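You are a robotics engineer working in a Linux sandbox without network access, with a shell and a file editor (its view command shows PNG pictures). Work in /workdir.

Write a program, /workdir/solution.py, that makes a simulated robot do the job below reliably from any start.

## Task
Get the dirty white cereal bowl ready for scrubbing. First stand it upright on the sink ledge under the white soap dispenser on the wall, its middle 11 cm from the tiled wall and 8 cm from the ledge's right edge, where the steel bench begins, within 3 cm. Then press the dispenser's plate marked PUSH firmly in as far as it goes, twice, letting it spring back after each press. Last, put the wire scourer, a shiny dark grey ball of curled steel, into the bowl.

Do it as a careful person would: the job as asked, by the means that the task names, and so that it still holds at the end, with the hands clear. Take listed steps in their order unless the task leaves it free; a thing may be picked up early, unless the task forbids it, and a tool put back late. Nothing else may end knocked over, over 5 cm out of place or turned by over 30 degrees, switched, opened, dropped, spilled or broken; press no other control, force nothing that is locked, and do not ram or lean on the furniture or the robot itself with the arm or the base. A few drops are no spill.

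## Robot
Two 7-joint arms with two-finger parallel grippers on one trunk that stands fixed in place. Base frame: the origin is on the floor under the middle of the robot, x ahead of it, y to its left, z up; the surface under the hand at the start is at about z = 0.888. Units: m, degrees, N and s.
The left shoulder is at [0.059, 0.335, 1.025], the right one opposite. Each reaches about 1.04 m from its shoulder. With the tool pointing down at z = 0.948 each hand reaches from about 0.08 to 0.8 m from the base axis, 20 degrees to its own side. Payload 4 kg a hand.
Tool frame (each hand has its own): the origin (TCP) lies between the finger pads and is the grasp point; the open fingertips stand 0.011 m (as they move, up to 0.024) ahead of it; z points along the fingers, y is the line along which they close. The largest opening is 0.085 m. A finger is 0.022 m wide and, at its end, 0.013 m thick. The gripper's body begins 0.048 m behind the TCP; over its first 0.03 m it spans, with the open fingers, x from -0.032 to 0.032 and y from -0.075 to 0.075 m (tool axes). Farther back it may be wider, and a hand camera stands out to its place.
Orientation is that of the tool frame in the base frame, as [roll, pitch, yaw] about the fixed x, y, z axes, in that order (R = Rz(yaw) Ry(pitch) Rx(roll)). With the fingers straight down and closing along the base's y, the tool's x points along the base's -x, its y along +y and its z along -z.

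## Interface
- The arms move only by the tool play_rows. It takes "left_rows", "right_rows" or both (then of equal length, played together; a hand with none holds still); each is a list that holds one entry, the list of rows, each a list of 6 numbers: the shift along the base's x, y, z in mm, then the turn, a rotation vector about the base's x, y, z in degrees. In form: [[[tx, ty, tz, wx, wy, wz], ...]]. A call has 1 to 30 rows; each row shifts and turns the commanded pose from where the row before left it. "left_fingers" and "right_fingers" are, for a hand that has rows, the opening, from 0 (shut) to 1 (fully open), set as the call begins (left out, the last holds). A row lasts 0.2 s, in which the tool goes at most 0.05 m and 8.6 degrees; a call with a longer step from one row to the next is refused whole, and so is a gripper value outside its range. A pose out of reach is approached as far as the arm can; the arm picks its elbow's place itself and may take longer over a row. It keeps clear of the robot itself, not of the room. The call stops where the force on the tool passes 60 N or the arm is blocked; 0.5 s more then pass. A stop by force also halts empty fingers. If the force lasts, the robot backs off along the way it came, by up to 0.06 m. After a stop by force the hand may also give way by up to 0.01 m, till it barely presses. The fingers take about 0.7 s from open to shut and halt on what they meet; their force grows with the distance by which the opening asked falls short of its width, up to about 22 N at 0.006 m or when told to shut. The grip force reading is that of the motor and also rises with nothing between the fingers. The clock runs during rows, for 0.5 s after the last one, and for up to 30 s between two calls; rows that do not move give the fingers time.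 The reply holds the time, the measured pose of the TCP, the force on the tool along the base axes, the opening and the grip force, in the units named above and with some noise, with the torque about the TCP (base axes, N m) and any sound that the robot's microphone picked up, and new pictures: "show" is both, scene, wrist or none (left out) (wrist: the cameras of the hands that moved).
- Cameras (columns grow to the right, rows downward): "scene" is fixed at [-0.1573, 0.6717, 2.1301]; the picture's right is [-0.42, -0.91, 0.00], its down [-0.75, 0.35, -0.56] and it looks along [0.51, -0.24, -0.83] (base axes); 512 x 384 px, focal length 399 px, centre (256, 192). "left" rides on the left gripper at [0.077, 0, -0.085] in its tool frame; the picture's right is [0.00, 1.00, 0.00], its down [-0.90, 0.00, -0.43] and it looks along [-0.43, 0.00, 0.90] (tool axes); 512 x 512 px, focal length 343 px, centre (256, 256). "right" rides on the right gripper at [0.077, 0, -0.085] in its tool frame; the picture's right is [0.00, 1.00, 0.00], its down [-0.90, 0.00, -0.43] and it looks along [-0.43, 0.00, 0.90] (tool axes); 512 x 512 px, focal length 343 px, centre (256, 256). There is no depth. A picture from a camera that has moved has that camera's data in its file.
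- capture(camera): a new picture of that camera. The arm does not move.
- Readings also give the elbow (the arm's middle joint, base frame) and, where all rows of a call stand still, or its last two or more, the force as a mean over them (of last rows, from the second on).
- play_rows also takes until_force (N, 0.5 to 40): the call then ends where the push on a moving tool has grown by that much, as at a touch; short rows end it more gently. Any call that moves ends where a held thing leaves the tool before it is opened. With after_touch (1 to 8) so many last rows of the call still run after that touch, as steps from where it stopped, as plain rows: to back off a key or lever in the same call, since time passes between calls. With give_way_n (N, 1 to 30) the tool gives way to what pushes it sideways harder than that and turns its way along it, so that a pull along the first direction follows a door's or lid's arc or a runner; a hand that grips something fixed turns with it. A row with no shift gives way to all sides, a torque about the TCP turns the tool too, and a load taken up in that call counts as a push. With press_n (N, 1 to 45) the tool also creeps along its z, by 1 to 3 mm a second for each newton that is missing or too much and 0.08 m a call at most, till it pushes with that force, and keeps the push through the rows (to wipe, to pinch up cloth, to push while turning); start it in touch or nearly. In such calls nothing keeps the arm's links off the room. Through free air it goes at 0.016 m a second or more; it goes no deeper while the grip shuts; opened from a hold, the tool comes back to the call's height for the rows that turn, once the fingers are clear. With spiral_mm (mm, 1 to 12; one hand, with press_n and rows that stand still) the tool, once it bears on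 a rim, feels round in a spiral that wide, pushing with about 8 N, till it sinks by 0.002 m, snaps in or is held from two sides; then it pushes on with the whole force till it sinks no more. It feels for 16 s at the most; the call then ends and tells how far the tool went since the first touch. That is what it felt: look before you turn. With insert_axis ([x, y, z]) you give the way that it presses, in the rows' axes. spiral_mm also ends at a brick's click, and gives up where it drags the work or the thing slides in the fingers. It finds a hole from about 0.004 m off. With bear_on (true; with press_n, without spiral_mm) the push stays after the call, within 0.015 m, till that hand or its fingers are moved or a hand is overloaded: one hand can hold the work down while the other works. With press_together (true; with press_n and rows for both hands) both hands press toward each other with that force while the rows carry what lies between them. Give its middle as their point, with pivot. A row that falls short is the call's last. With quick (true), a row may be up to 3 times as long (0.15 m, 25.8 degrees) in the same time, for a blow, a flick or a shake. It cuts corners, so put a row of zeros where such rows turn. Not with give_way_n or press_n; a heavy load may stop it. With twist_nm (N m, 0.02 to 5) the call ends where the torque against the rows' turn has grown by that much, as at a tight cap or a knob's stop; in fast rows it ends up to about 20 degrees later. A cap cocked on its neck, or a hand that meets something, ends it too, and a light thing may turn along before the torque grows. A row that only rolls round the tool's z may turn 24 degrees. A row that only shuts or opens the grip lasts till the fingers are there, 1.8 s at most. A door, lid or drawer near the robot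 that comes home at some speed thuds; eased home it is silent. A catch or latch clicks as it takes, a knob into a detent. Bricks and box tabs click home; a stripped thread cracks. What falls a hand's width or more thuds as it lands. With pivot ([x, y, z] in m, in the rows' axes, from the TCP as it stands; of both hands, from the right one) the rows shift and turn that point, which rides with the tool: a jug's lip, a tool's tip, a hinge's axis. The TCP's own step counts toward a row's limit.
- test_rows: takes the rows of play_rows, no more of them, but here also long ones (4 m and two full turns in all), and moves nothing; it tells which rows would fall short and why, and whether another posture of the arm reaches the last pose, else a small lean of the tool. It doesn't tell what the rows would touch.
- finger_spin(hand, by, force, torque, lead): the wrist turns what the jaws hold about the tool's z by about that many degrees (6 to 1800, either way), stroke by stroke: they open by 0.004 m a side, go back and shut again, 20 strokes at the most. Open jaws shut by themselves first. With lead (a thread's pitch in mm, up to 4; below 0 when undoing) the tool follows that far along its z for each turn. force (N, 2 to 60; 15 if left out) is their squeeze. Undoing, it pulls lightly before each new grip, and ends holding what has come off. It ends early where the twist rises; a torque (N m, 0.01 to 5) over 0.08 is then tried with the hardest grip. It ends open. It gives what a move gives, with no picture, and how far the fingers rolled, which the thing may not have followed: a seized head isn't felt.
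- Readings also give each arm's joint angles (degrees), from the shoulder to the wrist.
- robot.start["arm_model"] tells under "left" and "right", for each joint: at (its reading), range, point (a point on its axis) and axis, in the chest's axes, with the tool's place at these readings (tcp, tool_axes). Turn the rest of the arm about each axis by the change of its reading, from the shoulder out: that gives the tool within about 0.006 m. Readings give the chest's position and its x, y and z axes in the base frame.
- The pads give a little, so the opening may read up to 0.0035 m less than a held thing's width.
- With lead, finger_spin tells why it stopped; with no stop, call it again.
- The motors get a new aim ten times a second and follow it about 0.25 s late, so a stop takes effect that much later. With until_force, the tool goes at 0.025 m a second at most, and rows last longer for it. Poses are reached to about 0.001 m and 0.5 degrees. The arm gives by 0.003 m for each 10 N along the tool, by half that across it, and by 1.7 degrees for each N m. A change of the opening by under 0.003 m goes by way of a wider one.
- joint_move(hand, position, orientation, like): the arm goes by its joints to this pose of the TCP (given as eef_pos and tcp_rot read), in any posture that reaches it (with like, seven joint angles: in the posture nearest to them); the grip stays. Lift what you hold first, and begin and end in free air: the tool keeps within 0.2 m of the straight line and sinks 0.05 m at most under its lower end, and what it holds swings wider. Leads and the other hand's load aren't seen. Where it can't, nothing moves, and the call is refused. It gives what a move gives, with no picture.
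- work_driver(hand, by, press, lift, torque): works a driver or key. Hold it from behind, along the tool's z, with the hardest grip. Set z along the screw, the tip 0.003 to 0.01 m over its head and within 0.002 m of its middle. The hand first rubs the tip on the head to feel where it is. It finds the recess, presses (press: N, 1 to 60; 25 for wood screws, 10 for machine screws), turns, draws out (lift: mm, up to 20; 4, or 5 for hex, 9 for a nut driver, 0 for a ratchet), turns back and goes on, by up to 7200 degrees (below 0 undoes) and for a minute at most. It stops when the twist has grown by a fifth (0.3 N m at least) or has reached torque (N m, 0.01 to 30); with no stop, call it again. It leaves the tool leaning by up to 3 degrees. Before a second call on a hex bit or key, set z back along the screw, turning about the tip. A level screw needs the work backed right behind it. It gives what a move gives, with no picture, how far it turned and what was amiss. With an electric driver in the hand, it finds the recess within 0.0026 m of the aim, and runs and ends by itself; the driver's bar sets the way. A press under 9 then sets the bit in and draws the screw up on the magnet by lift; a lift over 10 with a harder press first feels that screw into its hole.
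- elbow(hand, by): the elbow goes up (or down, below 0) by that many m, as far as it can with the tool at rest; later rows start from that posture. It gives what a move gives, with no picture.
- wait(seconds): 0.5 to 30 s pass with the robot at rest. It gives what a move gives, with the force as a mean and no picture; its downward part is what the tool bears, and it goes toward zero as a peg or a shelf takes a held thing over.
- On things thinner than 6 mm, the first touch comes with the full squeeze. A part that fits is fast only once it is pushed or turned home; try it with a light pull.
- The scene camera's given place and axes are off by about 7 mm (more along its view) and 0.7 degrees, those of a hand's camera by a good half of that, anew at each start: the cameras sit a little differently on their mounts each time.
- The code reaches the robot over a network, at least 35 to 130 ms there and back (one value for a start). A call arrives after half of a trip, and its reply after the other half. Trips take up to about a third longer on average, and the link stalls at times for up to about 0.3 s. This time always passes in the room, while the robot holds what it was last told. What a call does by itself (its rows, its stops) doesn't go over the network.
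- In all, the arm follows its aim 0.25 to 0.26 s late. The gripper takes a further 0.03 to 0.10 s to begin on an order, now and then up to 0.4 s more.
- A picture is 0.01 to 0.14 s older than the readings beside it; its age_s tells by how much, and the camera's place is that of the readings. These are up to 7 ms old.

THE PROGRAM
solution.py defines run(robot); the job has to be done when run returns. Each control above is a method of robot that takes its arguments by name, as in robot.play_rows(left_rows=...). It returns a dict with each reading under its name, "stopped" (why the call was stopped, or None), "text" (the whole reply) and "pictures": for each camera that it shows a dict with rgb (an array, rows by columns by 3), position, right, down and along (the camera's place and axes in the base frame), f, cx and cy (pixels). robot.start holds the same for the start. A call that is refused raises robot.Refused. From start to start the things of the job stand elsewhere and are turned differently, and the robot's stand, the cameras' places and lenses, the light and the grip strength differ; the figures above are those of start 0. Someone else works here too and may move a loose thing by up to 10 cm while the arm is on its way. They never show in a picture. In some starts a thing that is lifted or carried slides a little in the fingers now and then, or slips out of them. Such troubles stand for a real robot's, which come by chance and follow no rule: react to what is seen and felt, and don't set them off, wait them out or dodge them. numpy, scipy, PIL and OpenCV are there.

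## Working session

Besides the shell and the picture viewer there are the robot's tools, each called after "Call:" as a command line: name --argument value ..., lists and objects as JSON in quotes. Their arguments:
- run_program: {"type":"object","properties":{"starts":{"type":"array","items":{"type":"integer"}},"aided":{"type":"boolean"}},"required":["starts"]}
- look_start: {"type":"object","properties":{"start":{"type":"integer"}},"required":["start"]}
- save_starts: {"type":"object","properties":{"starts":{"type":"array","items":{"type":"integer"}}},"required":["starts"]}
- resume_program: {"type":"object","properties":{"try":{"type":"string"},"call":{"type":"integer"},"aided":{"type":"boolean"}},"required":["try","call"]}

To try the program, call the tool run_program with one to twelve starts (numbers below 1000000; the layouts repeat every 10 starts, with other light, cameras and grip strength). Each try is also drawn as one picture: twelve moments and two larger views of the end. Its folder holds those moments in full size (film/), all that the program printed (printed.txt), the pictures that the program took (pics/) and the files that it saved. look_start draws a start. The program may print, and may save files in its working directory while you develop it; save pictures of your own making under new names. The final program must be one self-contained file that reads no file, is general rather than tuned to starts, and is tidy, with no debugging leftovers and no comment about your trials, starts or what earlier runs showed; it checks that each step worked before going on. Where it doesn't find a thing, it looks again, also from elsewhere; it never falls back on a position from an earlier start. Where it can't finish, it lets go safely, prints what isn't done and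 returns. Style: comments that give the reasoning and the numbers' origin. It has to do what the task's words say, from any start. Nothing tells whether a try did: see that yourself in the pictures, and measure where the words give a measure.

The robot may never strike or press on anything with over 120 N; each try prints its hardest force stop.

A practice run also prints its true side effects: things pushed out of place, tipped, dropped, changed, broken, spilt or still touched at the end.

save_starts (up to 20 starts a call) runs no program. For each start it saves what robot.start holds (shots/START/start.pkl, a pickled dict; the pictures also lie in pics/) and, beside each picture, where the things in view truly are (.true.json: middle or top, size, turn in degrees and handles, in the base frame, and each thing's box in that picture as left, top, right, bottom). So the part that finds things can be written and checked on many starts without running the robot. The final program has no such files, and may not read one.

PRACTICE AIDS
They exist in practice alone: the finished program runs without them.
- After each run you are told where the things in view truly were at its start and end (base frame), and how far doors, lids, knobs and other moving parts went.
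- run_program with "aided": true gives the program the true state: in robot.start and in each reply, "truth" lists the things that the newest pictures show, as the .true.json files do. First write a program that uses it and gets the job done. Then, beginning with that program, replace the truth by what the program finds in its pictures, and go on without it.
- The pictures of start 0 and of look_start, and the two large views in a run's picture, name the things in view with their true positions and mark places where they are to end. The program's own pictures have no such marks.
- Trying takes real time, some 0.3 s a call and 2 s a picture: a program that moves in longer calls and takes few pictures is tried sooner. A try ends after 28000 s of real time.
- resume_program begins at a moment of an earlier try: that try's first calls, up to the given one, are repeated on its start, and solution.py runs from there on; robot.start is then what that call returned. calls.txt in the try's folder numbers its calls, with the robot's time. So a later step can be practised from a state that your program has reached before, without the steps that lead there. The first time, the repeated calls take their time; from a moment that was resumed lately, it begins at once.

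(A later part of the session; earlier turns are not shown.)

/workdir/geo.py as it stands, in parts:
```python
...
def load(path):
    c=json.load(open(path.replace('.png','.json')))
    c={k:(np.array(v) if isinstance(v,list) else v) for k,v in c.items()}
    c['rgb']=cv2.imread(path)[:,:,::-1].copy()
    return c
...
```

Call:
run_program --starts '[0,10,3,13,5,2]' --aided true

```text
start 0: the program ran to its end; ended at 32 s after 17 calls; force stops 0; side effects: wire scourer is still touched; picture: runs/009_start0/film.png
truly, at the start (base frame, m): cereal bowl middle [0.38, 0.395, 0.914], turned -90.0 degrees; sink ledge top [0.54, 0.395, 0.88], turned -90.0 degrees; dish soap dispenser push pad middle [0.802, 0.36, 1.172], slid to -0.0 (shut 0.0, open 0.012); wire scourer middle [0.77, 1.032, 0.905]; dish brush middle [0.528, -0.33, 0.908], turned 86.0 degrees; teaspoon middle [0.48, -0.435, 0.895], turned -88.0 degrees; ramekin middle [0.595, -0.1, 0.935], turned -90.0 degrees; sponge middle [0.69, -0.25, 0.904]; spoon middle [0.48, 0.02, 0.897], turned -86.0 degrees; dinner plate middle [0.71, -0.48, 0.9], turned -90.0 degrees; top drawer middle [0.354, -0.542, 0.732], slid to 0.0 (shut 0.0, open 0.42)
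truly, at the end (base frame, m): cereal bowl middle [0.38, 0.395, 0.914], turned -90.0 degrees; sink ledge top [0.54, 0.395, 0.88], turned -90.0 degrees; dish soap dispenser push pad middle [0.802, 0.36, 1.172], slid to -0.0 (shut 0.0, open 0.012); wire scourer middle [0.747, 1.007, 0.924]; scouring pad middle [0.821, 0.969, 0.894]; scouring pad middle [0.841, 0.991, 0.919]; microfibre cloth middle [0.691, 1.096, 0.9]; wad of empty wrappers middle [0.82, 1.071, 0.912]; empty descaler sachet middle [0.814, 1.101, 0.962]; cream cleaner bottle middle [0.811, 0.904, 1.028], turned -18.0 degrees; cream cleaner flip lid middle [0.799, 0.936, 1.166], turned to 150.0 degrees (shut 0.0, open 165.0); dish brush middle [0.528, -0.33, 0.908], turned 86.0 degrees; teaspoon middle [0.48, -0.435, 0.895], turned -88.0 degrees; tap heat knob middle [0.808, 0.714, 0.946], turned to -0.0 degrees (shut 0.0, open 60.0); tap lever middle [0.75, 0.688, 0.979], turned to 0.0 degrees (shut 0.0, open 38.0); tap spout middle [0.729, 0.77, 1.199], turned to 0.0 degrees (shut -55.0, open 55.0)
truly, parts that move: dish soap dispenser push pad slides from 0 (shut) to 12 (open) mm: -0 at the start, -0 to -0 on the way, -0 at the end; top drawer slides from 0 (shut) to 420 (open) mm: 0 at the start, 0 to 0 on the way, 0 at the end; tap lever turns from 0 (shut) to 38 (open) degrees: 0 at the start, 0 to 0 on the way, 0 at the end; spray trigger turns from 0 (shut) to 20 (open) degrees: -0 at the start, -0 to -0 on the way, -0 at the end; tap spout turns from -55 (shut) to 55 (open) degrees: 0 at the start, 0 to 0 on the way, 0 at the end; tap heat knob turns from 0 (shut) to 60 (open) degrees: -0 at the start, -0 to -0 on the way, -0 at the end; cream cleaner flip lid turns from 0 (shut) to 165 (open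) degrees: 150 at the start, 150 to 150 on the way, 150 at the end
VAR {'n': 'drag'}
in S(2 -1 0) lo 5 up 6 cl 4 | in [-7.  2.  9.] 0.0766 0.3
76.5:S5,-5 w0,0 s0,0 | 70:S5,-6 w0,0 s0,0 | 66:S3,-6 w0,0 s0,0 | 62:S2,-8 w0,0 s0,0 | 56:S1,-9 w0,0 s0,0 | 48:S-1,-11 w0,0 s0,0 | 38:S-4,-12 w0,0 s0,0
shut S(-23 -25 19) lo 10 up 10 cl 6 | in [-6.  0. 20.] 0.0168 17.2

start 10: the program ran to its end; ended at 35 s after 18 calls; force stops 0; side effects: wire scourer is still touched; picture: runs/009_start10/film.png
truly, at the start (base frame, m): cereal bowl middle [0.38, 0.395, 0.914], turned -90.0 degrees; sink ledge top [0.54, 0.395, 0.88], turned -90.0 degrees; dish soap dispenser push pad middle [0.802, 0.36, 1.172], slid to -0.0 (shut 0.0, open 0.012); wire scourer middle [0.77, 1.032, 0.905]; dish brush middle [0.528, -0.33, 0.908], turned 86.0 degrees; teaspoon middle [0.48, -0.435, 0.895], turned -88.0 degrees; ramekin middle [0.595, -0.1, 0.935], turned -90.0 degrees; sponge middle [0.69, -0.25, 0.904]; spoon middle [0.48, 0.02, 0.897], turned -86.0 degrees; dinner plate middle [0.71, -0.48, 0.9], turned -90.0 degrees; top drawer middle [0.354, -0.542, 0.732], slid to 0.0 (shut 0.0, open 0.42)
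truly, at the end (base frame, m): cereal bowl middle [0.38, 0.395, 0.914], turned -90.0 degrees; sink ledge top [0.54, 0.395, 0.88], turned -90.0 degrees; dish soap dispenser push pad middle [0.802, 0.36, 1.172], slid to -0.0 (shut 0.0, open 0.012); wire scourer middle [0.739, 1.009, 0.924]; scouring pad middle [0.814, 0.971, 0.894]; microfibre cloth middle [0.694, 1.091, 0.898]; scouring pad middle [0.834, 0.992, 0.919]; wad of empty wrappers middle [0.822, 1.069, 0.912]; cream cleaner bottle middle [0.811, 0.904, 1.028], turned -18.0 degrees; empty descaler sachet middle [0.817, 1.121, 0.919]; cream cleaner flip lid middle [0.799, 0.936, 1.166], turned to 150.0 degrees (shut 0.0, open 165.0); dish brush middle [0.528, -0.33, 0.908], turned 86.0 degrees; teaspoon middle [0.48, -0.435, 0.895], turned -88.0 degrees; tap heat knob middle [0.808, 0.714, 0.946], turned to -0.0 degrees (shut 0.0, open 60.0); tap lever middle [0.75, 0.688, 0.979], turned to 0.0 degrees (shut 0.0, open 38.0); tap spout middle [0.729, 0.77, 1.199], turned to 0.0 degrees (shut -55.0, open 55.0)
truly, parts that move: dish soap dispenser push pad slides from 0 (shut) to 12 (open) mm: -0 at the start, -0 to -0 on the way, -0 at the end; top drawer slides from 0 (shut) to 420 (open) mm: 0 at the start, 0 to 0 on the way, 0 at the end; tap lever turns from 0 (shut) to 38 (open) degrees: 0 at the start, 0 to 0 on the way, 0 at the end; spray trigger turns from 0 (shut) to 20 (open) degrees: -0 at the start, -0 to -0 on the way, -0 at the end; tap spout turns from -55 (shut) to 55 (open) degrees: 0 at the start, 0 to 0 on the way, 0 at the end; tap heat knob turns from 0 (shut) to 60 (open) degrees: -0 at the start, -0 to -0 on the way, -0 at the end; cream cleaner flip lid turns from 0 (shut) to 165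 (open) degrees: 150 at the start, 150 to 150 on the way, 150 at the end
VAR {'n': 'small'}
in S(0 1 0) lo 2 up 4 cl 4 | in [-5.  2.  9.] 0.0762 0.5
72:S0,1 w0,0 s0,0 | 68.5:S-1,0 w0,0 s0,0 | 65:S-3,-2 w1,-1 s0,0 | 61.5:S-4,-4 w1,-2 s0,0 | 58:S-5,-5 w1,-2 s0,0 | 52:S-7,-6 w2,-2 s3,20 | 45:S-10,-8 w2,-2 s3,20 | 36:S-12,-10 w2,-2 s3,20
shut S(-31 -23 19) lo 3 up 3 cl 12 wad(2 -2 0) sach(3 20 -43) | in [-5.  0. 19.] 0.0163 19.2

start 3: the program ran to its end; ended at 33 s after 18 calls; force stops 0; side effects: wire scourer is still touched; picture: runs/009_start3/film.png
truly, at the start (base frame, m): cereal bowl middle [0.356, 0.345, 0.914], turned -90.0 degrees; sink ledge top [0.54, 0.345, 0.88], turned -90.0 degrees; dish soap dispenser push pad middle [0.802, 0.31, 1.172], slid to -0.0 (shut 0.0, open 0.012); wire scourer middle [0.77, 0.982, 0.905]; dish brush middle [0.528, -0.38, 0.908], turned 86.0 degrees; teaspoon middle [0.48, -0.485, 0.895], turned -88.0 degrees; ramekin middle [0.595, -0.15, 0.935], turned -90.0 degrees; spoon middle [0.48, -0.03, 0.897], turned -86.0 degrees; sponge middle [0.69, -0.3, 0.904]
truly, at the end (base frame, m): cereal bowl middle [0.356, 0.345, 0.914], turned -90.0 degrees; sink ledge top [0.54, 0.345, 0.88], turned -90.0 degrees; dish soap dispenser push pad middle [0.802, 0.31, 1.172], slid to -0.0 (shut 0.0, open 0.012); wire scourer middle [0.746, 0.96, 0.935]; scouring pad middle [0.814, 0.921, 0.894]; scouring pad middle [0.835, 0.943, 0.918]; microfibre cloth middle [0.694, 1.047, 0.9]; wad of empty wrappers middle [0.82, 1.021, 0.912]; empty descaler sachet middle [0.814, 1.051, 0.962]; cream cleaner bottle middle [0.811, 0.854, 1.028], turned -18.0 degrees; cream cleaner flip lid middle [0.799, 0.886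, 1.166], turned to 150.0 degrees (shut 0.0, open 165.0); dish brush middle [0.528, -0.38, 0.908], turned 86.0 degrees; tap heat knob middle [0.808, 0.664, 0.946], turned to -0.0 degrees (shut 0.0, open 60.0); teaspoon middle [0.48, -0.485, 0.895], turned -88.0 degrees; tap lever middle [0.75, 0.638, 0.979], turned to 0.0 degrees (shut 0.0, open 38.0); tap spout middle [0.729, 0.72, 1.199], turned to 0.0 degrees (shut -55.0, open 55.0)
truly, parts that move: dish soap dispenser push pad slides from 0 (shut) to 12 (open) mm: -0 at the start, -0 to -0 on the way, -0 at the end; tap lever turns from 0 (shut) to 38 (open) degrees: 0 at the start, 0 to 0 on the way, 0 at the end; spray trigger turns from 0 (shut) to 20 (open) degrees: -0 at the start, -0 to -0 on the way, -0 at the end; tap spout turns from -55 (shut) to 55 (open) degrees: 0 at the start, 0 to 0 on the way, 0 at the end; tap heat knob turns from 0 (shut) to 60 (open) degrees: -0 at the start, -0 to -0 on the way, -0 at the end; cream cleaner flip lid turns from 0 (shut) to 165 (open) degrees: 150 at the start, 150 to 150 on the way, 150 at the end
VAR {'n': 'small-lift'}
in S(1 -0 0) lo 4 up 6 cl 4 | in [-6.  1.  8.] 0.0766 0.1
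72:S1,0 w0,0 s0,0 | 68.5:S2,-1 w0,0 s0,0 | 65:S1,-3 w0,0 s0,0 | 61.5:S1,-4 w0,0 s0,0 | 58:S0,-5 w0,0 s0,0 | 52:S-1,-6 w0,0 s0,0 | 45:S-2,-7 w0,0 s0,0 | 36:S-5,-8 w0,0 s0,0
shut S(-24 -22 30) lo 3 up 4 cl 7 | in [-8.  1. 20.] 0.0148 21.4

start 13: the program ran to its end; ended at 30 s after 16 calls; force stops 0; side effects: wire scourer is still touched; picture: runs/009_start13/film.png
truly, at the start (base frame, m): cereal bowl middle [0.356, 0.345, 0.914], turned -90.0 degrees; sink ledge top [0.54, 0.345, 0.88], turned -90.0 degrees; dish soap dispenser push pad middle [0.802, 0.31, 1.172], slid to -0.0 (shut 0.0, open 0.012); wire scourer middle [0.77, 0.982, 0.905]; dish brush middle [0.528, -0.38, 0.908], turned 86.0 degrees; teaspoon middle [0.48, -0.485, 0.895], turned -88.0 degrees; ramekin middle [0.595, -0.15, 0.935], turned -90.0 degrees; spoon middle [0.48, -0.03, 0.897], turned -86.0 degrees; sponge middle [0.69, -0.3, 0.904]
truly, at the end (base frame, m): cereal bowl middle [0.356, 0.345, 0.914], turned -90.0 degrees; sink ledge top [0.54, 0.345, 0.88], turned -90.0 degrees; dish soap dispenser push pad middle [0.802, 0.31, 1.172], slid to -0.0 (shut 0.0, open 0.012); wire scourer middle [0.739, 0.965, 0.925]; microfibre cloth middle [0.696, 1.038, 0.898]; scouring pad middle [0.811, 0.923, 0.894]; scouring pad middle [0.831, 0.943, 0.919]; wad of empty wrappers middle [0.821, 1.022, 0.912]; empty descaler sachet middle [0.81, 1.072, 0.92]; cream cleaner bottle middle [0.811, 0.854, 1.028], turned -18.0 degrees; cream cleaner flip lid middle [0.799, 0.886, 1.166], turned to 150.0 degrees (shut 0.0, open 165.0); dish brush middle [0.528, -0.38, 0.908], turned 86.0 degrees; tap heat knob middle [0.808, 0.664, 0.946], turned to -0.0 degrees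 (shut 0.0, open 60.0); teaspoon middle [0.48, -0.485, 0.895], turned -88.0 degrees; tap lever middle [0.75, 0.638, 0.979], turned to 0.0 degrees (shut 0.0, open 38.0); ramekin middle [0.595, -0.15, 0.935], turned -90.0 degrees
truly, parts that move: dish soap dispenser push pad slides from 0 (shut) to 12 (open) mm: -0 at the start, -0 to -0 on the way, -0 at the end; tap lever turns from 0 (shut) to 38 (open) degrees: 0 at the start, 0 to 0 on the way, 0 at the end; spray trigger turns from 0 (shut) to 20 (open) degrees: -0 at the start, -0 to -0 on the way, -0 at the end; tap spout turns from -55 (shut) to 55 (open) degrees: 0 at the start, 0 to 0 on the way, 0 at the end; tap heat knob turns from 0 (shut) to 60 (open) degrees: -0 at the start, -0 to -0 on the way, -0 at the end; cream cleaner flip lid turns from 0 (shut) to 165 (open) degrees: 150 at the start, 150 to 150 on the way, 150 at the end
VAR {'n': 'left', 'side': -0.004, 'd': 0.011}
in S(0 1 0) lo 1 up 2 cl 6 | in [-6.  3. 10.] 0.0762 0.3
60:S0,3 w1,3 s0,3 | 55:S-2,3 w2,3 s0,3 | 51:S-4,1 w2,2 s0,3 | 46:S-5,0 w2,1 s-1,2 | 42:S-7,-2 w2,1 s-1,2 | 36:S-11,-4 w1,1 s-3,2
shut S(-31 -17 20) lo 1 cl 16 wad(1 1 0) sach(-4 21 -42) | in [-5.  0. 19.] 0.0166 16.8

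start 5: the program ran to its end; ended at 33 s after 17 calls; force stops 0; side effects: wire scourer is still touched; picture: runs/009_start5/film.png
truly, at the start (base frame, m): cereal bowl middle [0.4, 0.345, 0.914], turned -90.0 degrees; sink ledge top [0.59, 0.345, 0.88], turned -90.0 degrees; dish soap dispenser push pad middle [0.852, 0.31, 1.172], slid to -0.0 (shut 0.0, open 0.012); wire scourer middle [0.82, 0.982, 0.905]; dish brush middle [0.578, -0.38, 0.908], turned 86.0 degrees; teaspoon middle [0.53, -0.485, 0.895], turned -88.0 degrees; ramekin middle [0.645, -0.15, 0.935], turned -90.0 degrees; spoon middle [0.53, -0.03, 0.897], turned -86.0 degrees; sponge middle [0.74, -0.3, 0.904]
truly, at the end (base frame, m): cereal bowl middle [0.4, 0.345, 0.914], turned -90.0 degrees; dish soap dispenser push pad middle [0.852, 0.31, 1.172], slid to -0.0 (shut 0.0, open 0.012); wire scourer middle [0.796, 0.954, 0.925]; scouring pad middle [0.867, 0.918, 0.894]; scouring pad middle [0.884, 0.943, 0.918]; microfibre cloth middle [0.742, 1.046, 0.9]; wad of empty wrappers middle [0.87, 1.021, 0.912]; cream cleaner bottle middle [0.861, 0.854, 1.028], turned -18.0 degrees; empty descaler sachet middle [0.855, 1.069, 0.921]; cream cleaner flip lid middle [0.849, 0.886, 1.166], turned to 150.0 degrees (shut 0.0, open 165.0); tap heat knob middle [0.858, 0.664, 0.946], turned to -0.0 degrees (shut 0.0, open 60.0); dish brush middle [0.578, -0.38, 0.908], turned 86.0 degrees; tap lever middle [0.8, 0.638, 0.979], turned to 0.0 degrees (shut 0.0, open 38.0); teaspoon middle [0.53, -0.485, 0.895], turned -88.0 degrees; tap spout middle [0.779, 0.72, 1.199], turned to 0.0 degrees (shut -55.0, open 55.0); sink plug middle [0.677, 0.895, 0.596], turned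 -28.0 degrees
truly, parts that move: dish soap dispenser push pad slides from 0 (shut) to 12 (open) mm: -0 at the start, -0 to -0 on the way, -0 at the end; tap lever turns from 0 (shut) to 38 (open) degrees: 0 at the start, 0 to 0 on the way, 0 at the end; spray trigger turns from 0 (shut) to 20 (open) degrees: -0 at the start, -0 to -0 on the way, -0 at the end; tap spout turns from -55 (shut) to 55 (open) degrees: 0 at the start, 0 to 0 on the way, 0 at the end; tap heat knob turns from 0 (shut) to 60 (open) degrees: -0 at the start, -0 to -0 on the way, -0 at the end; cream cleaner flip lid turns from 0 (shut) to 165 (open) degrees: 150 at the start, 150 to 150 on the way, 150 at the end
VAR {'n': 'drag2', 'op': 0.86}
in S(5 -0 0) lo 7 up 8 cl 5 wad(1 2 0) sach(0 2 0) | in [-3.  2. 11.] 0.073 0.1
73:S6,-6 w0,1 s-4,2 | 68:S6,-8 w0,0 s-9,18 | 64:S5,-8 w0,0 s-9,18 | 60:S3,-10 w0,0 s-9,18 | 54:S2,-11 w0,0 s-9,18 | 46:S-1,-13 w0,0 s-9,18 | 38:S-3,-15 w0,0 s-9,18
shut S(-24 -28 20) lo 7 up 3 cl 7 sach(-9 18 -41) | in [-3.  0. 21.] 0.0131 32.0

start 2: the program ran to its end; ended at 29 s after 15 calls; force stops 0; side effects: wire scourer is still touched; picture: runs/009_start2/film.png
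truly, at the start (base frame, m): cereal bowl middle [0.355, 0.273, 0.914], turned 179.0 degrees; sink ledge top [0.59, 0.295, 0.88], turned -90.0 degrees; dish soap dispenser push pad middle [0.852, 0.26, 1.172], slid to -0.0 (shut 0.0, open 0.012); wire scourer middle [0.82, 0.932, 0.905]; dish brush middle [0.578, -0.43, 0.908], turned 86.0 degrees; teaspoon middle [0.53, -0.535, 0.895], turned -88.0 degrees; spoon middle [0.53, -0.08, 0.897], turned -86.0 degrees; ramekin middle [0.645, -0.2, 0.935], turned -90.0 degrees; sponge middle [0.74, -0.35, 0.904]
truly, at the end (base frame, m): cereal bowl middle [0.355, 0.273, 0.914], turned 179.0 degrees; sink ledge top [0.59, 0.295, 0.88], turned -90.0 degrees; dish soap dispenser push pad middle [0.852, 0.26, 1.172], slid to -0.0 (shut 0.0, open 0.012); wire scourer middle [0.795, 0.919, 0.925]; microfibre cloth middle [0.755, 0.993, 0.9]; scouring pad middle [0.862, 0.872, 0.894]; scouring pad middle [0.883, 0.892, 0.919]; wad of empty wrappers middle [0.876, 0.972, 0.912]; empty descaler sachet middle [0.857, 1.027, 0.925]; cream cleaner bottle middle [0.861, 0.804, 1.028], turned -18.0 degrees; cream cleaner flip lid middle [0.849, 0.836, 1.166], turned to 150.0 degrees (shut 0.0, open 165.0); dish brush middle [0.578, -0.43, 0.908], turned 86.0 degrees; tap lever middle [0.8, 0.588, 0.979], turned to 0.0 degrees (shut 0.0, open 38.0); tap spout middle [0.779, 0.67, 1.199], turned to 0.0 degrees (shut -55.0, open 55.0); teaspoon middle [0.53, -0.535, 0.895], turned -88.0 degrees; spoon middle [0.53, -0.08, 0.897], turned -86.0 degrees
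truly, parts that move: dish soap dispenser push pad slides from 0 (shut) to 12 (open) mm: -0 at the start, -0 to -0 on the way, -0 at the end; tap lever turns from 0 (shut) to 38 (open) degrees: 0 at the start, 0 to 0 on the way, 0 at the end; spray trigger turns from 0 (shut) to 20 (open) degrees: -0 at the start, -0 to -0 on the way, -0 at the end; tap spout turns from -55 (shut) to 55 (open) degrees: 0 at the start, 0 to 0 on the way, 0 at the end; cream cleaner flip lid turns from 0 (shut) to 165 (open) degrees: 150 at the start, 150 to 150 on the way, 150 at the end
VAR {'n': 'pushfar', 'side': -0.004, 'd': 0.008}
in S(1 1 0) lo 1 up 2 cl 5 | in [-5.  3. 10.] 0.0762 0.2
45:S4,7 w6,2 s-6,29 | 45:S3,6 w6,2 s-6,28 | 45:S0,5 w6,1 s-6,28 | 42:S-2,2 w6,1 s-7,27 | 36:S-5,1 w6,1 s-7,26
shut S(-25 -13 20) lo 1 up 2 cl 18 wad(6 1 0) sach(-7 26 -37) | in [-2.  0. 19.] 0.0124 35.4
```

```bash
cd /workdir && ls && cat geo.py && cat lib1.py && cat exp.py && cat mkvar.py
```

```text
exp.py
geo.py
lib0.py
lib1.py
mkvar.py
mont.py
pics
runs
shots
solution.py
start0
tmp
import numpy as np, json, cv2, pickle
def load(path):
    c=json.load(open(path.replace('.png','.json')))
    c={k:(np.array(v) if isinstance(v,list) else v) for k,v in c.items()}
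    c['rgb']=cv2.imread(path)[:,:,::-1].copy()
    return c
def ray(c,u,v):
    d=c['along']+c['right']*(u-c['cx'])/c['f']+c['down']*(v-c['cy'])/c['f']
    return d/np.linalg.norm(d)
def hit(c,u,v,ax,val):
    d=ray(c,u,v); return c['position']+d*(val-c['position'][ax])/d[ax]
def proj(c,p):
    q=np.asarray(p,float)-c['position']; z=q@c['along']
    return np.stack([c['cx']+c['f']*(q@c['right'])/z,c['cy']+c['f']*(q@c['down'])/z],-1)
def tri(obs):
    A=np.zeros((3,3));b=np.zeros(3)
    for c,u,v in obs:
        d=ray(c,u,v);M=np.eye(3)-np.outer(d,d);A+=M;b+=M@c['position']
    return np.linalg.solve(A,b)
import numpy as np
from scipy.spatial.transform import Rotation as Rot
np.set_printoptions(precision=4, suppress=True, linewidth=160)
def tool(head, dip, roll=0):
    """z points along heading (deg from +x to +y), dipped below level; roll 0 = camera on top"""
    base = np.array([[0,0,1],[0,-1,0],[1,0,0]],float)
    return (Rot.from_euler('ZY',[head,dip],degrees=True)*Rot.from_matrix(base)*Rot.from_euler('z',roll,degrees=True))
class Arm:
    def __init__(s, robot):
        s.robot=robot; s.last=robot.start
    @property
    def p(s): return np.array(s.last['left_eef_pos'])
    @property
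    def R(s): return Rot.from_euler('xyz',s.last['left_tcp_rot'],degrees=True)
    def play(s, rows, **kw):
        s.last=s.robot.play_rows(left_rows=[[list(map(float,r)) for r in rows]],**kw)
        l=s.last
        if l['stopped']: print('STOP',l['stopped'][:80],l['left_wrist_force'])
        return l
    def go(s,p,R=None,step=0.035,turn=7,**kw):
        d=np.asarray(p)-s.p; w=np.zeros(3) if R is None else (R*s.R.inv()).as_rotvec(degrees=True)
        n=max(1,int(np.ceil(max(np.linalg.norm(d)/step,np.linalg.norm(w)/turn))))
        row=np.r_[d*1000/n,w/n]
        while n>0:
            k=min(n,30); n-=k
            l=s.play([row]*k,**kw)
            if l['stopped']: break
        return l
    def snap(s):
        r=s.robot.capture(camera='left'); return r['pictures']['left']
def T(r,name):
    for t in r['truth']:
        if t['name']==name: return t
def run(robot):
    a=Arm(robot)
    P=dict(d=.008,up=.007,roll=-10,head=36,dip=27,op=.9,ctl=0,side=0,sq=.35,hold=2,rise=.5); v=K[round(float(robot.start['pictures']['scene']['position'][0]),4)]; P.update(v); print('VAR',{k:x for k,x in v.items() if k!='seq'})
    pad=np.array(T(robot.start,'dish soap dispenser push pad')['handles'][0]); off=pad-[0.796,0.36,1.17]
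    q7=robot.start['left_joint angles'][6]
    sg=1 if q7<0 else -1
    a.play([[0,0,-100/24,0,0,-sg*7.5]]*24)
    a.go(np.array([0.47,0.5,1.12])+off,tool(20,40),left_fingers=P['op'])
    a.go(np.array([0.52,0.80,1.05])+off,tool(42,27))
    s=np.array([0.77,1.032,0.905])+off
    ref=[('wire scourer','S',[0.77,1.032,0.905]),('scouring pad','lo',[0.811,0.972,0.894]),('scouring pad','up',[0.831,0.993,0.919]),('microfibre cloth','cl',[0.69,1.102,0.902]),('wad of empty wrappers','wad',[0.82,1.071,0.912]),('empty descaler sachet','sach',[0.814,1.101,0.962]),('cream cleaner bottle','bot',[0.811,0.904,1.028])]
    def rep(tag):
        o=[]
        for n,k,c in ref:
            d=[np.array(t['centre'])-c-off for t in a.last['truth'] if t['name']==n]
            if d:
                d=min(d,key=np.linalg.norm)*1000
                if np.linalg.norm(d)>.5: o.append(k+'(%.0f %.0f %.0f)'%tuple(d) if k in('S','wad','sach') else k+' %.0f'%np.linalg.norm(d))
            else: o.append(k+'?')
        t=T(a.last,'wire scourer')
        print(tag,' '.join(o),'| in',np.round(a.R.inv().apply(np.array(t['centre'])-a.p)*1000) if t else None,a.last['left_opening'],a.last['left_grip_force'])
    R=tool(P['head'],P['dip'],P['roll']); g=s+R.apply([P['up'],P['side'],-P['d']])
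    a.go(g-R.apply([0,0,0.11]),R)
    a.go(g-R.apply([0,0,0.05]),R,show='wrist')
    W0=np.array([[0.875,1.056,0.911],[0.761,1.111,0.91],[0.752,1.094,0.909],[0.868,1.038,0.909]])
    trace=[]
    def tr(tag):
        def d(n,c):
            t=T(a.last,n); return '?' if t is None else '%.0f,%.0f'%tuple((np.array(t['centre'])-off-c)[:2]*1000)
        trace.append(f"{tag}:S{d('wire scourer',ref[0][2])} w{d('wad of empty wrappers',ref[4][2])} s{d('empty descaler sachet',ref[5][2])}")
    a.go(g,R,step=0.004,until_force=6,show='wrist'); rep('in')
    h=np.radians(P['head']); b=np.array([-np.cos(h),-np.sin(h),0]); r=np.array([np.sin(h),-np.cos(h),0]); u=np.array([0,0,1.])
    for op,mb,mr,mu in P['seq']:
        row=list((b*mb+r*mr+u*mu)/2)+[0,0,0]
        a.play([row,row],left_fingers=op/85,show='wrist'); tr(op)
    print(' | '.join(trace))
    a.go(a.p+[0,0,0.02]+b*0.025,step=0.006)
    for op in(.25,.12): a.play([[0]*6],left_fingers=op)
    a.play([[0]*6]*3,left_fingers=0,show='wrist'); rep('shut')
import pickle,sys
V=eval(sys.argv[1]); K={}
for i,v in V.items():
    K[round(float(pickle.load(open(f'/workdir/shots/{i}/start.pkl','rb'))['pictures']['scene']['position'][0]),4)]=v
open('/workdir/solution.py','w').write(open('/workdir/lib1.py').read()+f'K={K}\n'+open('/workdir/exp.py').read())
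```

```bash
cd /workdir && ls runs | head -80 && ls runs/004_start0 runs/004_start0/pics && cat shots/0/pics/000_left.json && ls shots/0/pics
```

```text
002_start1
003_start0
004_start0
005_start0
005_start1
005_start10
005_start11
005_start12
005_start13
005_start14
005_start15
005_start2
005_start3
005_start4
005_start5
006_start0
006_start10
006_start13
006_start2
006_start3
006_start5
007_start0
007_start10
007_start13
007_start2
007_start3
007_start5
008_start0
008_start10
008_start3
009_start0
009_start10
009_start13
009_start2
009_start3
009_start5
runs/004_start0:
calls.txt
film
film.png
pics
printed.txt
solution.py

runs/004_start0/pics:
000_left.json
000_left.png
000_right.json
000_right.png
000_scene.json
000_scene.png
004_left.json
004_left.png
006_left.json
006_left.png
009_left.json
009_left.png
012_left.json
012_left.png
012_scene.json
012_scene.png
014_left.json
014_left.png
014_scene.json
014_scene.png
015_left.json
015_left.png
015_scene.json
015_scene.png
017_left.json
017_left.png
017_scene.json
017_scene.png
019_left.json
019_left.png
019_scene.json
019_scene.png
020_left.json
020_left.png
021_left.json
021_left.png
023_left.json
023_left.png
041_left.json
041_left.png
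041_scene.json
041_scene.png
043_left.json
043_left.png
044_left.json
044_left.png
046_left.json
046_left.png
047_left.json
047_left.png
047_scene.json
047_scene.png
048_left.json
048_left.png
049_left.json
049_left.png
050_left.json
050_left.png
052_left.json
052_left.png
053_left.json
053_left.png
054_left.json
054_left.png
056_left.json
056_left.png
057_left.json
057_left.png
057_scene.json
057_scene.png
{"position": [0.2698, 0.4168, 1.3645], "right": [-0.0, 1.0, 0.0003], "down": [0.9024, -0.0001, 0.431], "along": [0.431, 0.0002, -0.9024], "f": 342.6, "cx": 256.0, "cy": 256.0, "age_s": 0.027}000_left.json
000_left.png
000_left.true.json
000_right.json
000_right.png
000_right.true.json
000_scene.json
000_scene.png
000_scene.true.json
```

View /workdir/start0/pics/000_scene.png

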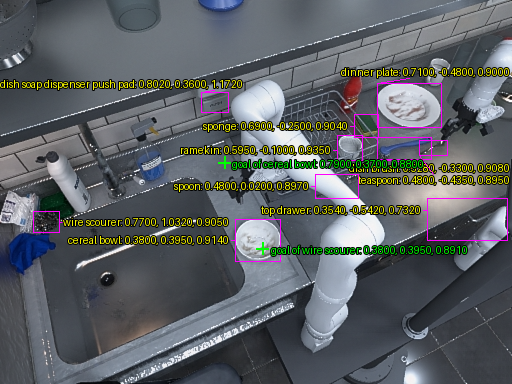

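View /workdir/runs/004_start0/film.png

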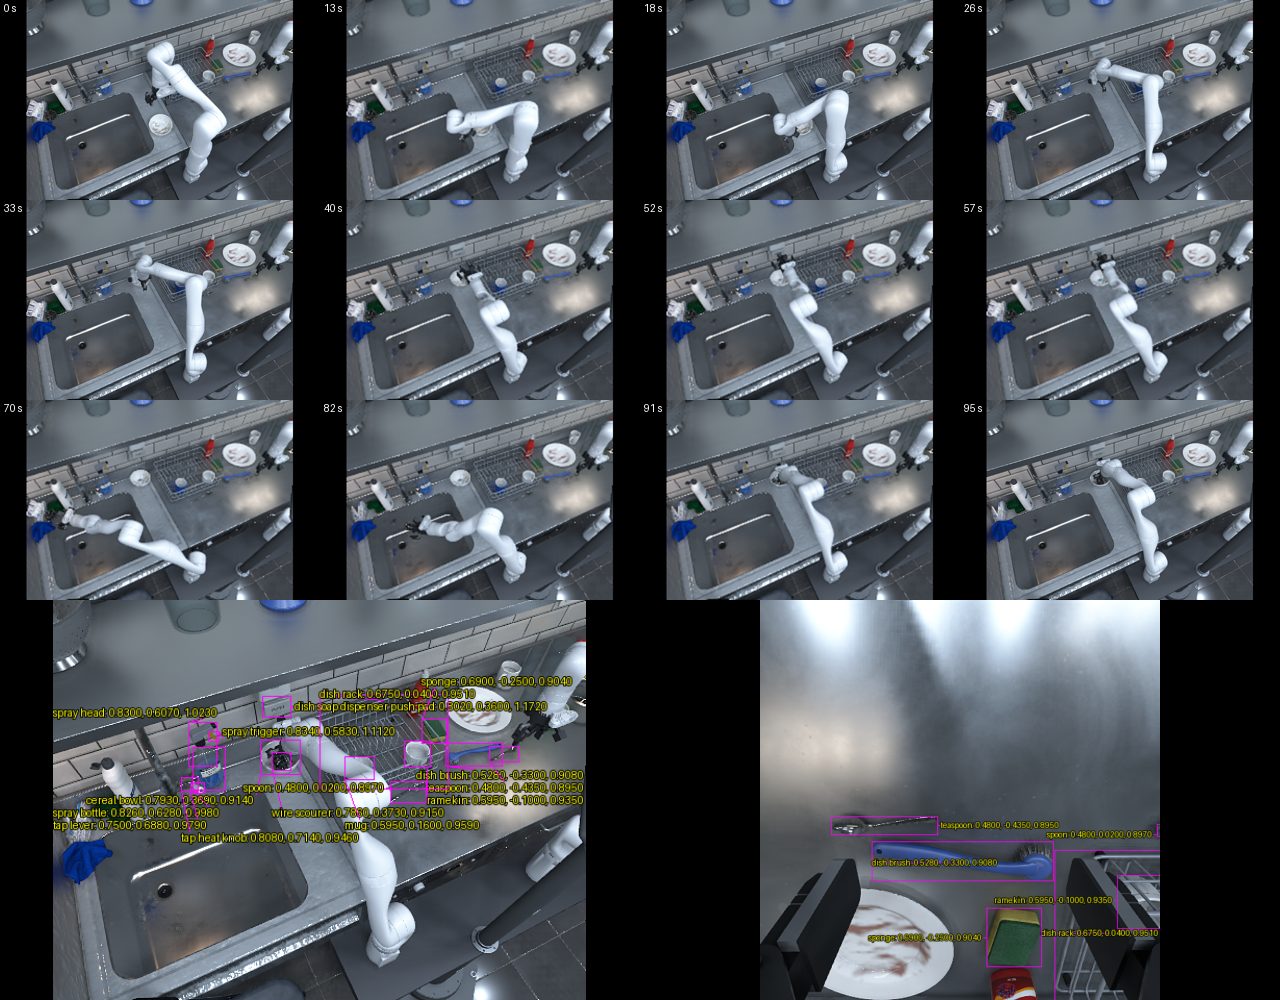

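```bash
cd /workdir && cat runs/004_start0/solution.py | sed -n '30,200p'; cat mont.py; python3 -c "
import json
for t in json.load(open('shots/0/pics/000_scene.true.json')): print(t)
" | cut -c1-260
```

```text
        r=s.robot.capture(camera='left'); return r['pictures']['left']
def T(r,name):
    for t in r['truth']:
        if t['name']==name: return t
def show(r,*names):
    for t in r['truth']:
        if any(n in t['name'] for n in names): print('     TRUE',{k:v for k,v in t.items() if k in('name','centre','tilt','yaw','now','top_z','foot_top_z')})
def rim_tool(az,tilt):
    e=np.array([np.cos(np.radians(az)),np.sin(np.radians(az)),0]); t=np.radians(tilt)
    z=-e*np.sin(t)-np.array([0,0,np.cos(t)]); x=np.array([e[1],-e[0],0])
    return Rot.from_matrix(np.c_[x,np.cross(z,x),z]),e
def run(robot):
    a=Arm(robot)
    pad=np.array(T(robot.start,'dish soap dispenser push pad')['handles'][0]); off=pad-[0.796,0.36,1.17]
    q7=robot.start['left_joint angles'][6]
    sg=1 if q7<0 else -1
    a.play([[0,0,-100/24,0,0,-sg*7.5]]*24)
    a.go([0.50,0.25,1.17],tool(0,30)); a.snap()
    a.go([0.55,0.42,1.20],tool(0,25)); a.snap()
    b=np.array(T(a.last,'cereal bowl')['centre'])
    az=120 if b[0]<0.5 else 170
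    R,e=rim_tool(az,20)
    g=np.r_[b[:2],0.936]+e*0.069
    a.go(g-R.apply([0,0,0.10]),R,left_fingers=0.55); a.snap()
    show(a.last,'bowl')
    b=np.array(T(a.last,'cereal bowl')['centre']); g=np.r_[b[:2],0.936]+e*0.069
    a.go(g-R.apply([0,0,0.04]),R)
    a.go(g,R,step=0.01,until_force=8)
    a.play([[0]*6]*5,left_fingers=0,show='both'); show(a.last,'bowl')
    a.go(g+[0,0,0.025],step=0.008)
    a.play([[0]*6]*5,show='both'); show(a.last,'bowl')
    goal=np.array([0.79,0.37,0.936])+off
    R,e=rim_tool(170,20); g=goal+e*0.069
    a.go(g+[0,0,0.025],R,step=0.02,turn=4,show='both'); show(a.last,'bowl')
    a.go(g-[0,0,0.01],step=0.003,until_force=4)
    a.play([[0]*6]*3,show='both'); show(a.last,'bowl')
    a.play([[0]*6]*5,left_fingers=0.5); show(a.last,'bowl')
    a.go(g-R.apply([0,0,0.08]),R,show='both'); show(a.last,'bowl')
    a.go(np.array([0.66,0.37,1.10])+off,tool(0,35),show='wrist')
    a.go(pad-[0.11,0,0],tool(0,0),show='wrist')
    a.go(pad-[0.045,0,0],tool(0,0),left_fingers=0,show='wrist')
    a.go(pad-[0.01,0,0],step=0.002,until_force=2); show(a.last,'push')
    for i in range(12):
        a.play([[2,0,0,0,0,0],[0]*6,[0]*6,[0]*6]); show(a.last,'push')
        if a.last['left_wrist_force'][0]<-45 or a.last['left_wrist_force'][0]>45: break
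    print(a.last['text'])
    a.go(pad-[0.045,0,0]); show(a.last,'push')
    a.go(pad-[0.12,0,0],show='both')
    a.go(np.array([0.50,0.45,1.12])+off,tool(20,35),left_fingers=1)
    a.go(np.array([0.50,0.78,1.08])+off,tool(45,27),show='wrist')
    s=np.array(T(a.last,'wire scourer')['centre'])
    R=tool(40,26,-12); g=s+[0,0,0.010]-R.apply([0,0,0.004])
    a.go(g-R.apply([0,0,0.14]),R,show='wrist')
    a.go(g-R.apply([0,0,0.06]),R,show='wrist')
    a.go(g,R,step=0.005,until_force=6,show='both'); show(a.last,'scour','cloth','bottle','wrapper','sachet')
    a.play([[0]*6]*5,left_fingers=0,show='wrist'); show(a.last,'scour','cloth','bottle','wrapper','sachet')
    a.go(g+[0,0,0.03]-R.apply([0,0,0.02]),step=0.008,show='wrist'); show(a.last,'scour','cloth','bottle','wrapper','sachet')
    a.go(np.array([0.50,0.78,1.02])+off,tool(45,27),show='wrist')
    a.go(np.array([0.55,0.42,1.02])+off,tool(10,50),show='wrist')
    a.go(goal+[0,0,0.08],tool(0,55),show='wrist')
    a.go(goal+[0,0,0.0],step=0.006,until_force=4,show='wrist');show(a.last,'wire','bowl')
    a.play([[0]*6]*5,left_fingers=0.9,show='wrist')
    a.go(goal+[-0.06,0,0.11],show='both');show(a.last,'wire','bowl')
import cv2,numpy as np,glob,sys
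# usage: mont.py rundir camera cols [first last | list]
d,cam,cols=sys.argv[1],sys.argv[2],int(sys.argv[3])
f=sorted(glob.glob(f'{d}/pics/*{cam}.png'))
if len(sys.argv)>4: f=[f[i] for i in eval(sys.argv[4])]
sc=float(sys.argv[5]) if len(sys.argv)>5 else 1
ims=[]
for x in f:
    im=cv2.resize(cv2.imread(x),None,fx=sc,fy=sc,interpolation=cv2.INTER_AREA); cv2.putText(im,x.split('/')[-1][:3],(4,16),0,.55,(0,255,255),2); ims.append(im)
while len(ims)%cols: ims.append(ims[0]*0)
cv2.imwrite('/workdir/tmp/m.png',np.vstack([np.hstack(ims[i:i+cols]) for i in range(0,len(ims),cols)]))
print(len(f))
time_s
things
```

```bash
cd /workdir && python3 mont.py runs/004_start0 left 3 "[0,1,2,3,4,8,9,10,11]" 1.0; python3 -c "
import json
for t in json.load(open('shots/0/pics/000_scene.true.json'))['things']: print(t)
" | cut -c1-330
```

```text
9
{'name': 'cereal bowl', 'centre': [0.38, 0.395, 0.914], 'size': [0.15, 0.148, 0.068], 'yaw': -90.0, 'tilt': 0, 'foot_top_z': [0.88, 0.948], 'box': [235, 219, 280, 261]}
{'name': 'sink ledge', 'top': [0.54, 0.395, 0.88], 'size': [0.14, 0.54], 'yaw': -90.0}
{'name': 'dish soap dispenser push pad', 'centre': [0.802, 0.36, 1.172], 'handles': [[0.796, 0.36, 1.17]], 'moves': 'slides', 'axis': [1.0, 0.0, 0.0], 'now': -0.0, 'shut_open': [0.0, 0.012], 'box': [201, 92, 228, 112]}
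{'name': 'wire scourer', 'centre': [0.77, 1.032, 0.905], 'corners': [[0.798, 1.009, 0.899], [0.795, 1.063, 0.892], [0.746, 1.064, 0.909], [0.756, 0.995, 0.901]], 'top_z': 0.931, 'box': [33, 211, 59, 232]}
{'name': 'dish brush', 'centre': [0.528, -0.33, 0.908], 'size': [0.25, 0.05, 0.039], 'yaw': 86.0, 'tilt': 0, 'foot_top_z': [0.888, 0.927], 'handles': [[0.524, -0.395, 0.901]], 'box': [377, 137, 431, 159]}
{'name': 'teaspoon', 'centre': [0.48, -0.435, 0.895], 'size': [0.14, 0.029, 0.014], 'yaw': -88.0, 'tilt': 0, 'foot_top_z': [0.888, 0.902], 'handles': [[0.479, -0.416, 0.895]], 'box': [419, 140, 447, 155]}
{'name': 'ramekin', 'centre': [0.595, -0.1, 0.935], 'size': [0.09, 0.088, 0.046], 'yaw': -90.0, 'tilt': 0, 'foot_top_z': [0.912, 0.958], 'box': [337, 135, 362, 160]}
{'name': 'sponge', 'centre': [0.69, -0.25, 0.904], 'corners': [[0.739, -0.228, 0.891], [0.651, -0.213, 0.891], [0.641, -0.272, 0.905], [0.729, -0.287, 0.917]], 'top_z': 0.92, 'box': [354, 114, 378, 137]}
{'name': 'spoon', 'centre': [0.48, 0.02, 0.897], 'size': [0.189, 0.039, 0.018], 'yaw': -86.0, 'tilt': 0, 'foot_top_z': [0.888, 0.906], 'handles': [[0.478, 0.046, 0.896]], 'box': [315, 174, 358, 198]}
{'name': 'dinner plate', 'centre': [0.71, -0.48, 0.9], 'size': [0.27, 0.266, 0.025], 'yaw': -90.0, 'tilt': 0, 'foot_top_z': [0.888, 0.913], 'box': [377, 83, 441, 127]}
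{'name': 'top drawer', 'centre': [0.354, -0.542, 0.732], 'handles': [[0.169, -0.544, 0.778], [0.169, -0.544, 0.778]], 'moves': 'slides', 'axis': [-1.0, 0.0, 0.0], 'now': 0.0, 'shut_open': [0.0, 0.42], 'box': [427, 198, 507, 240]}
```

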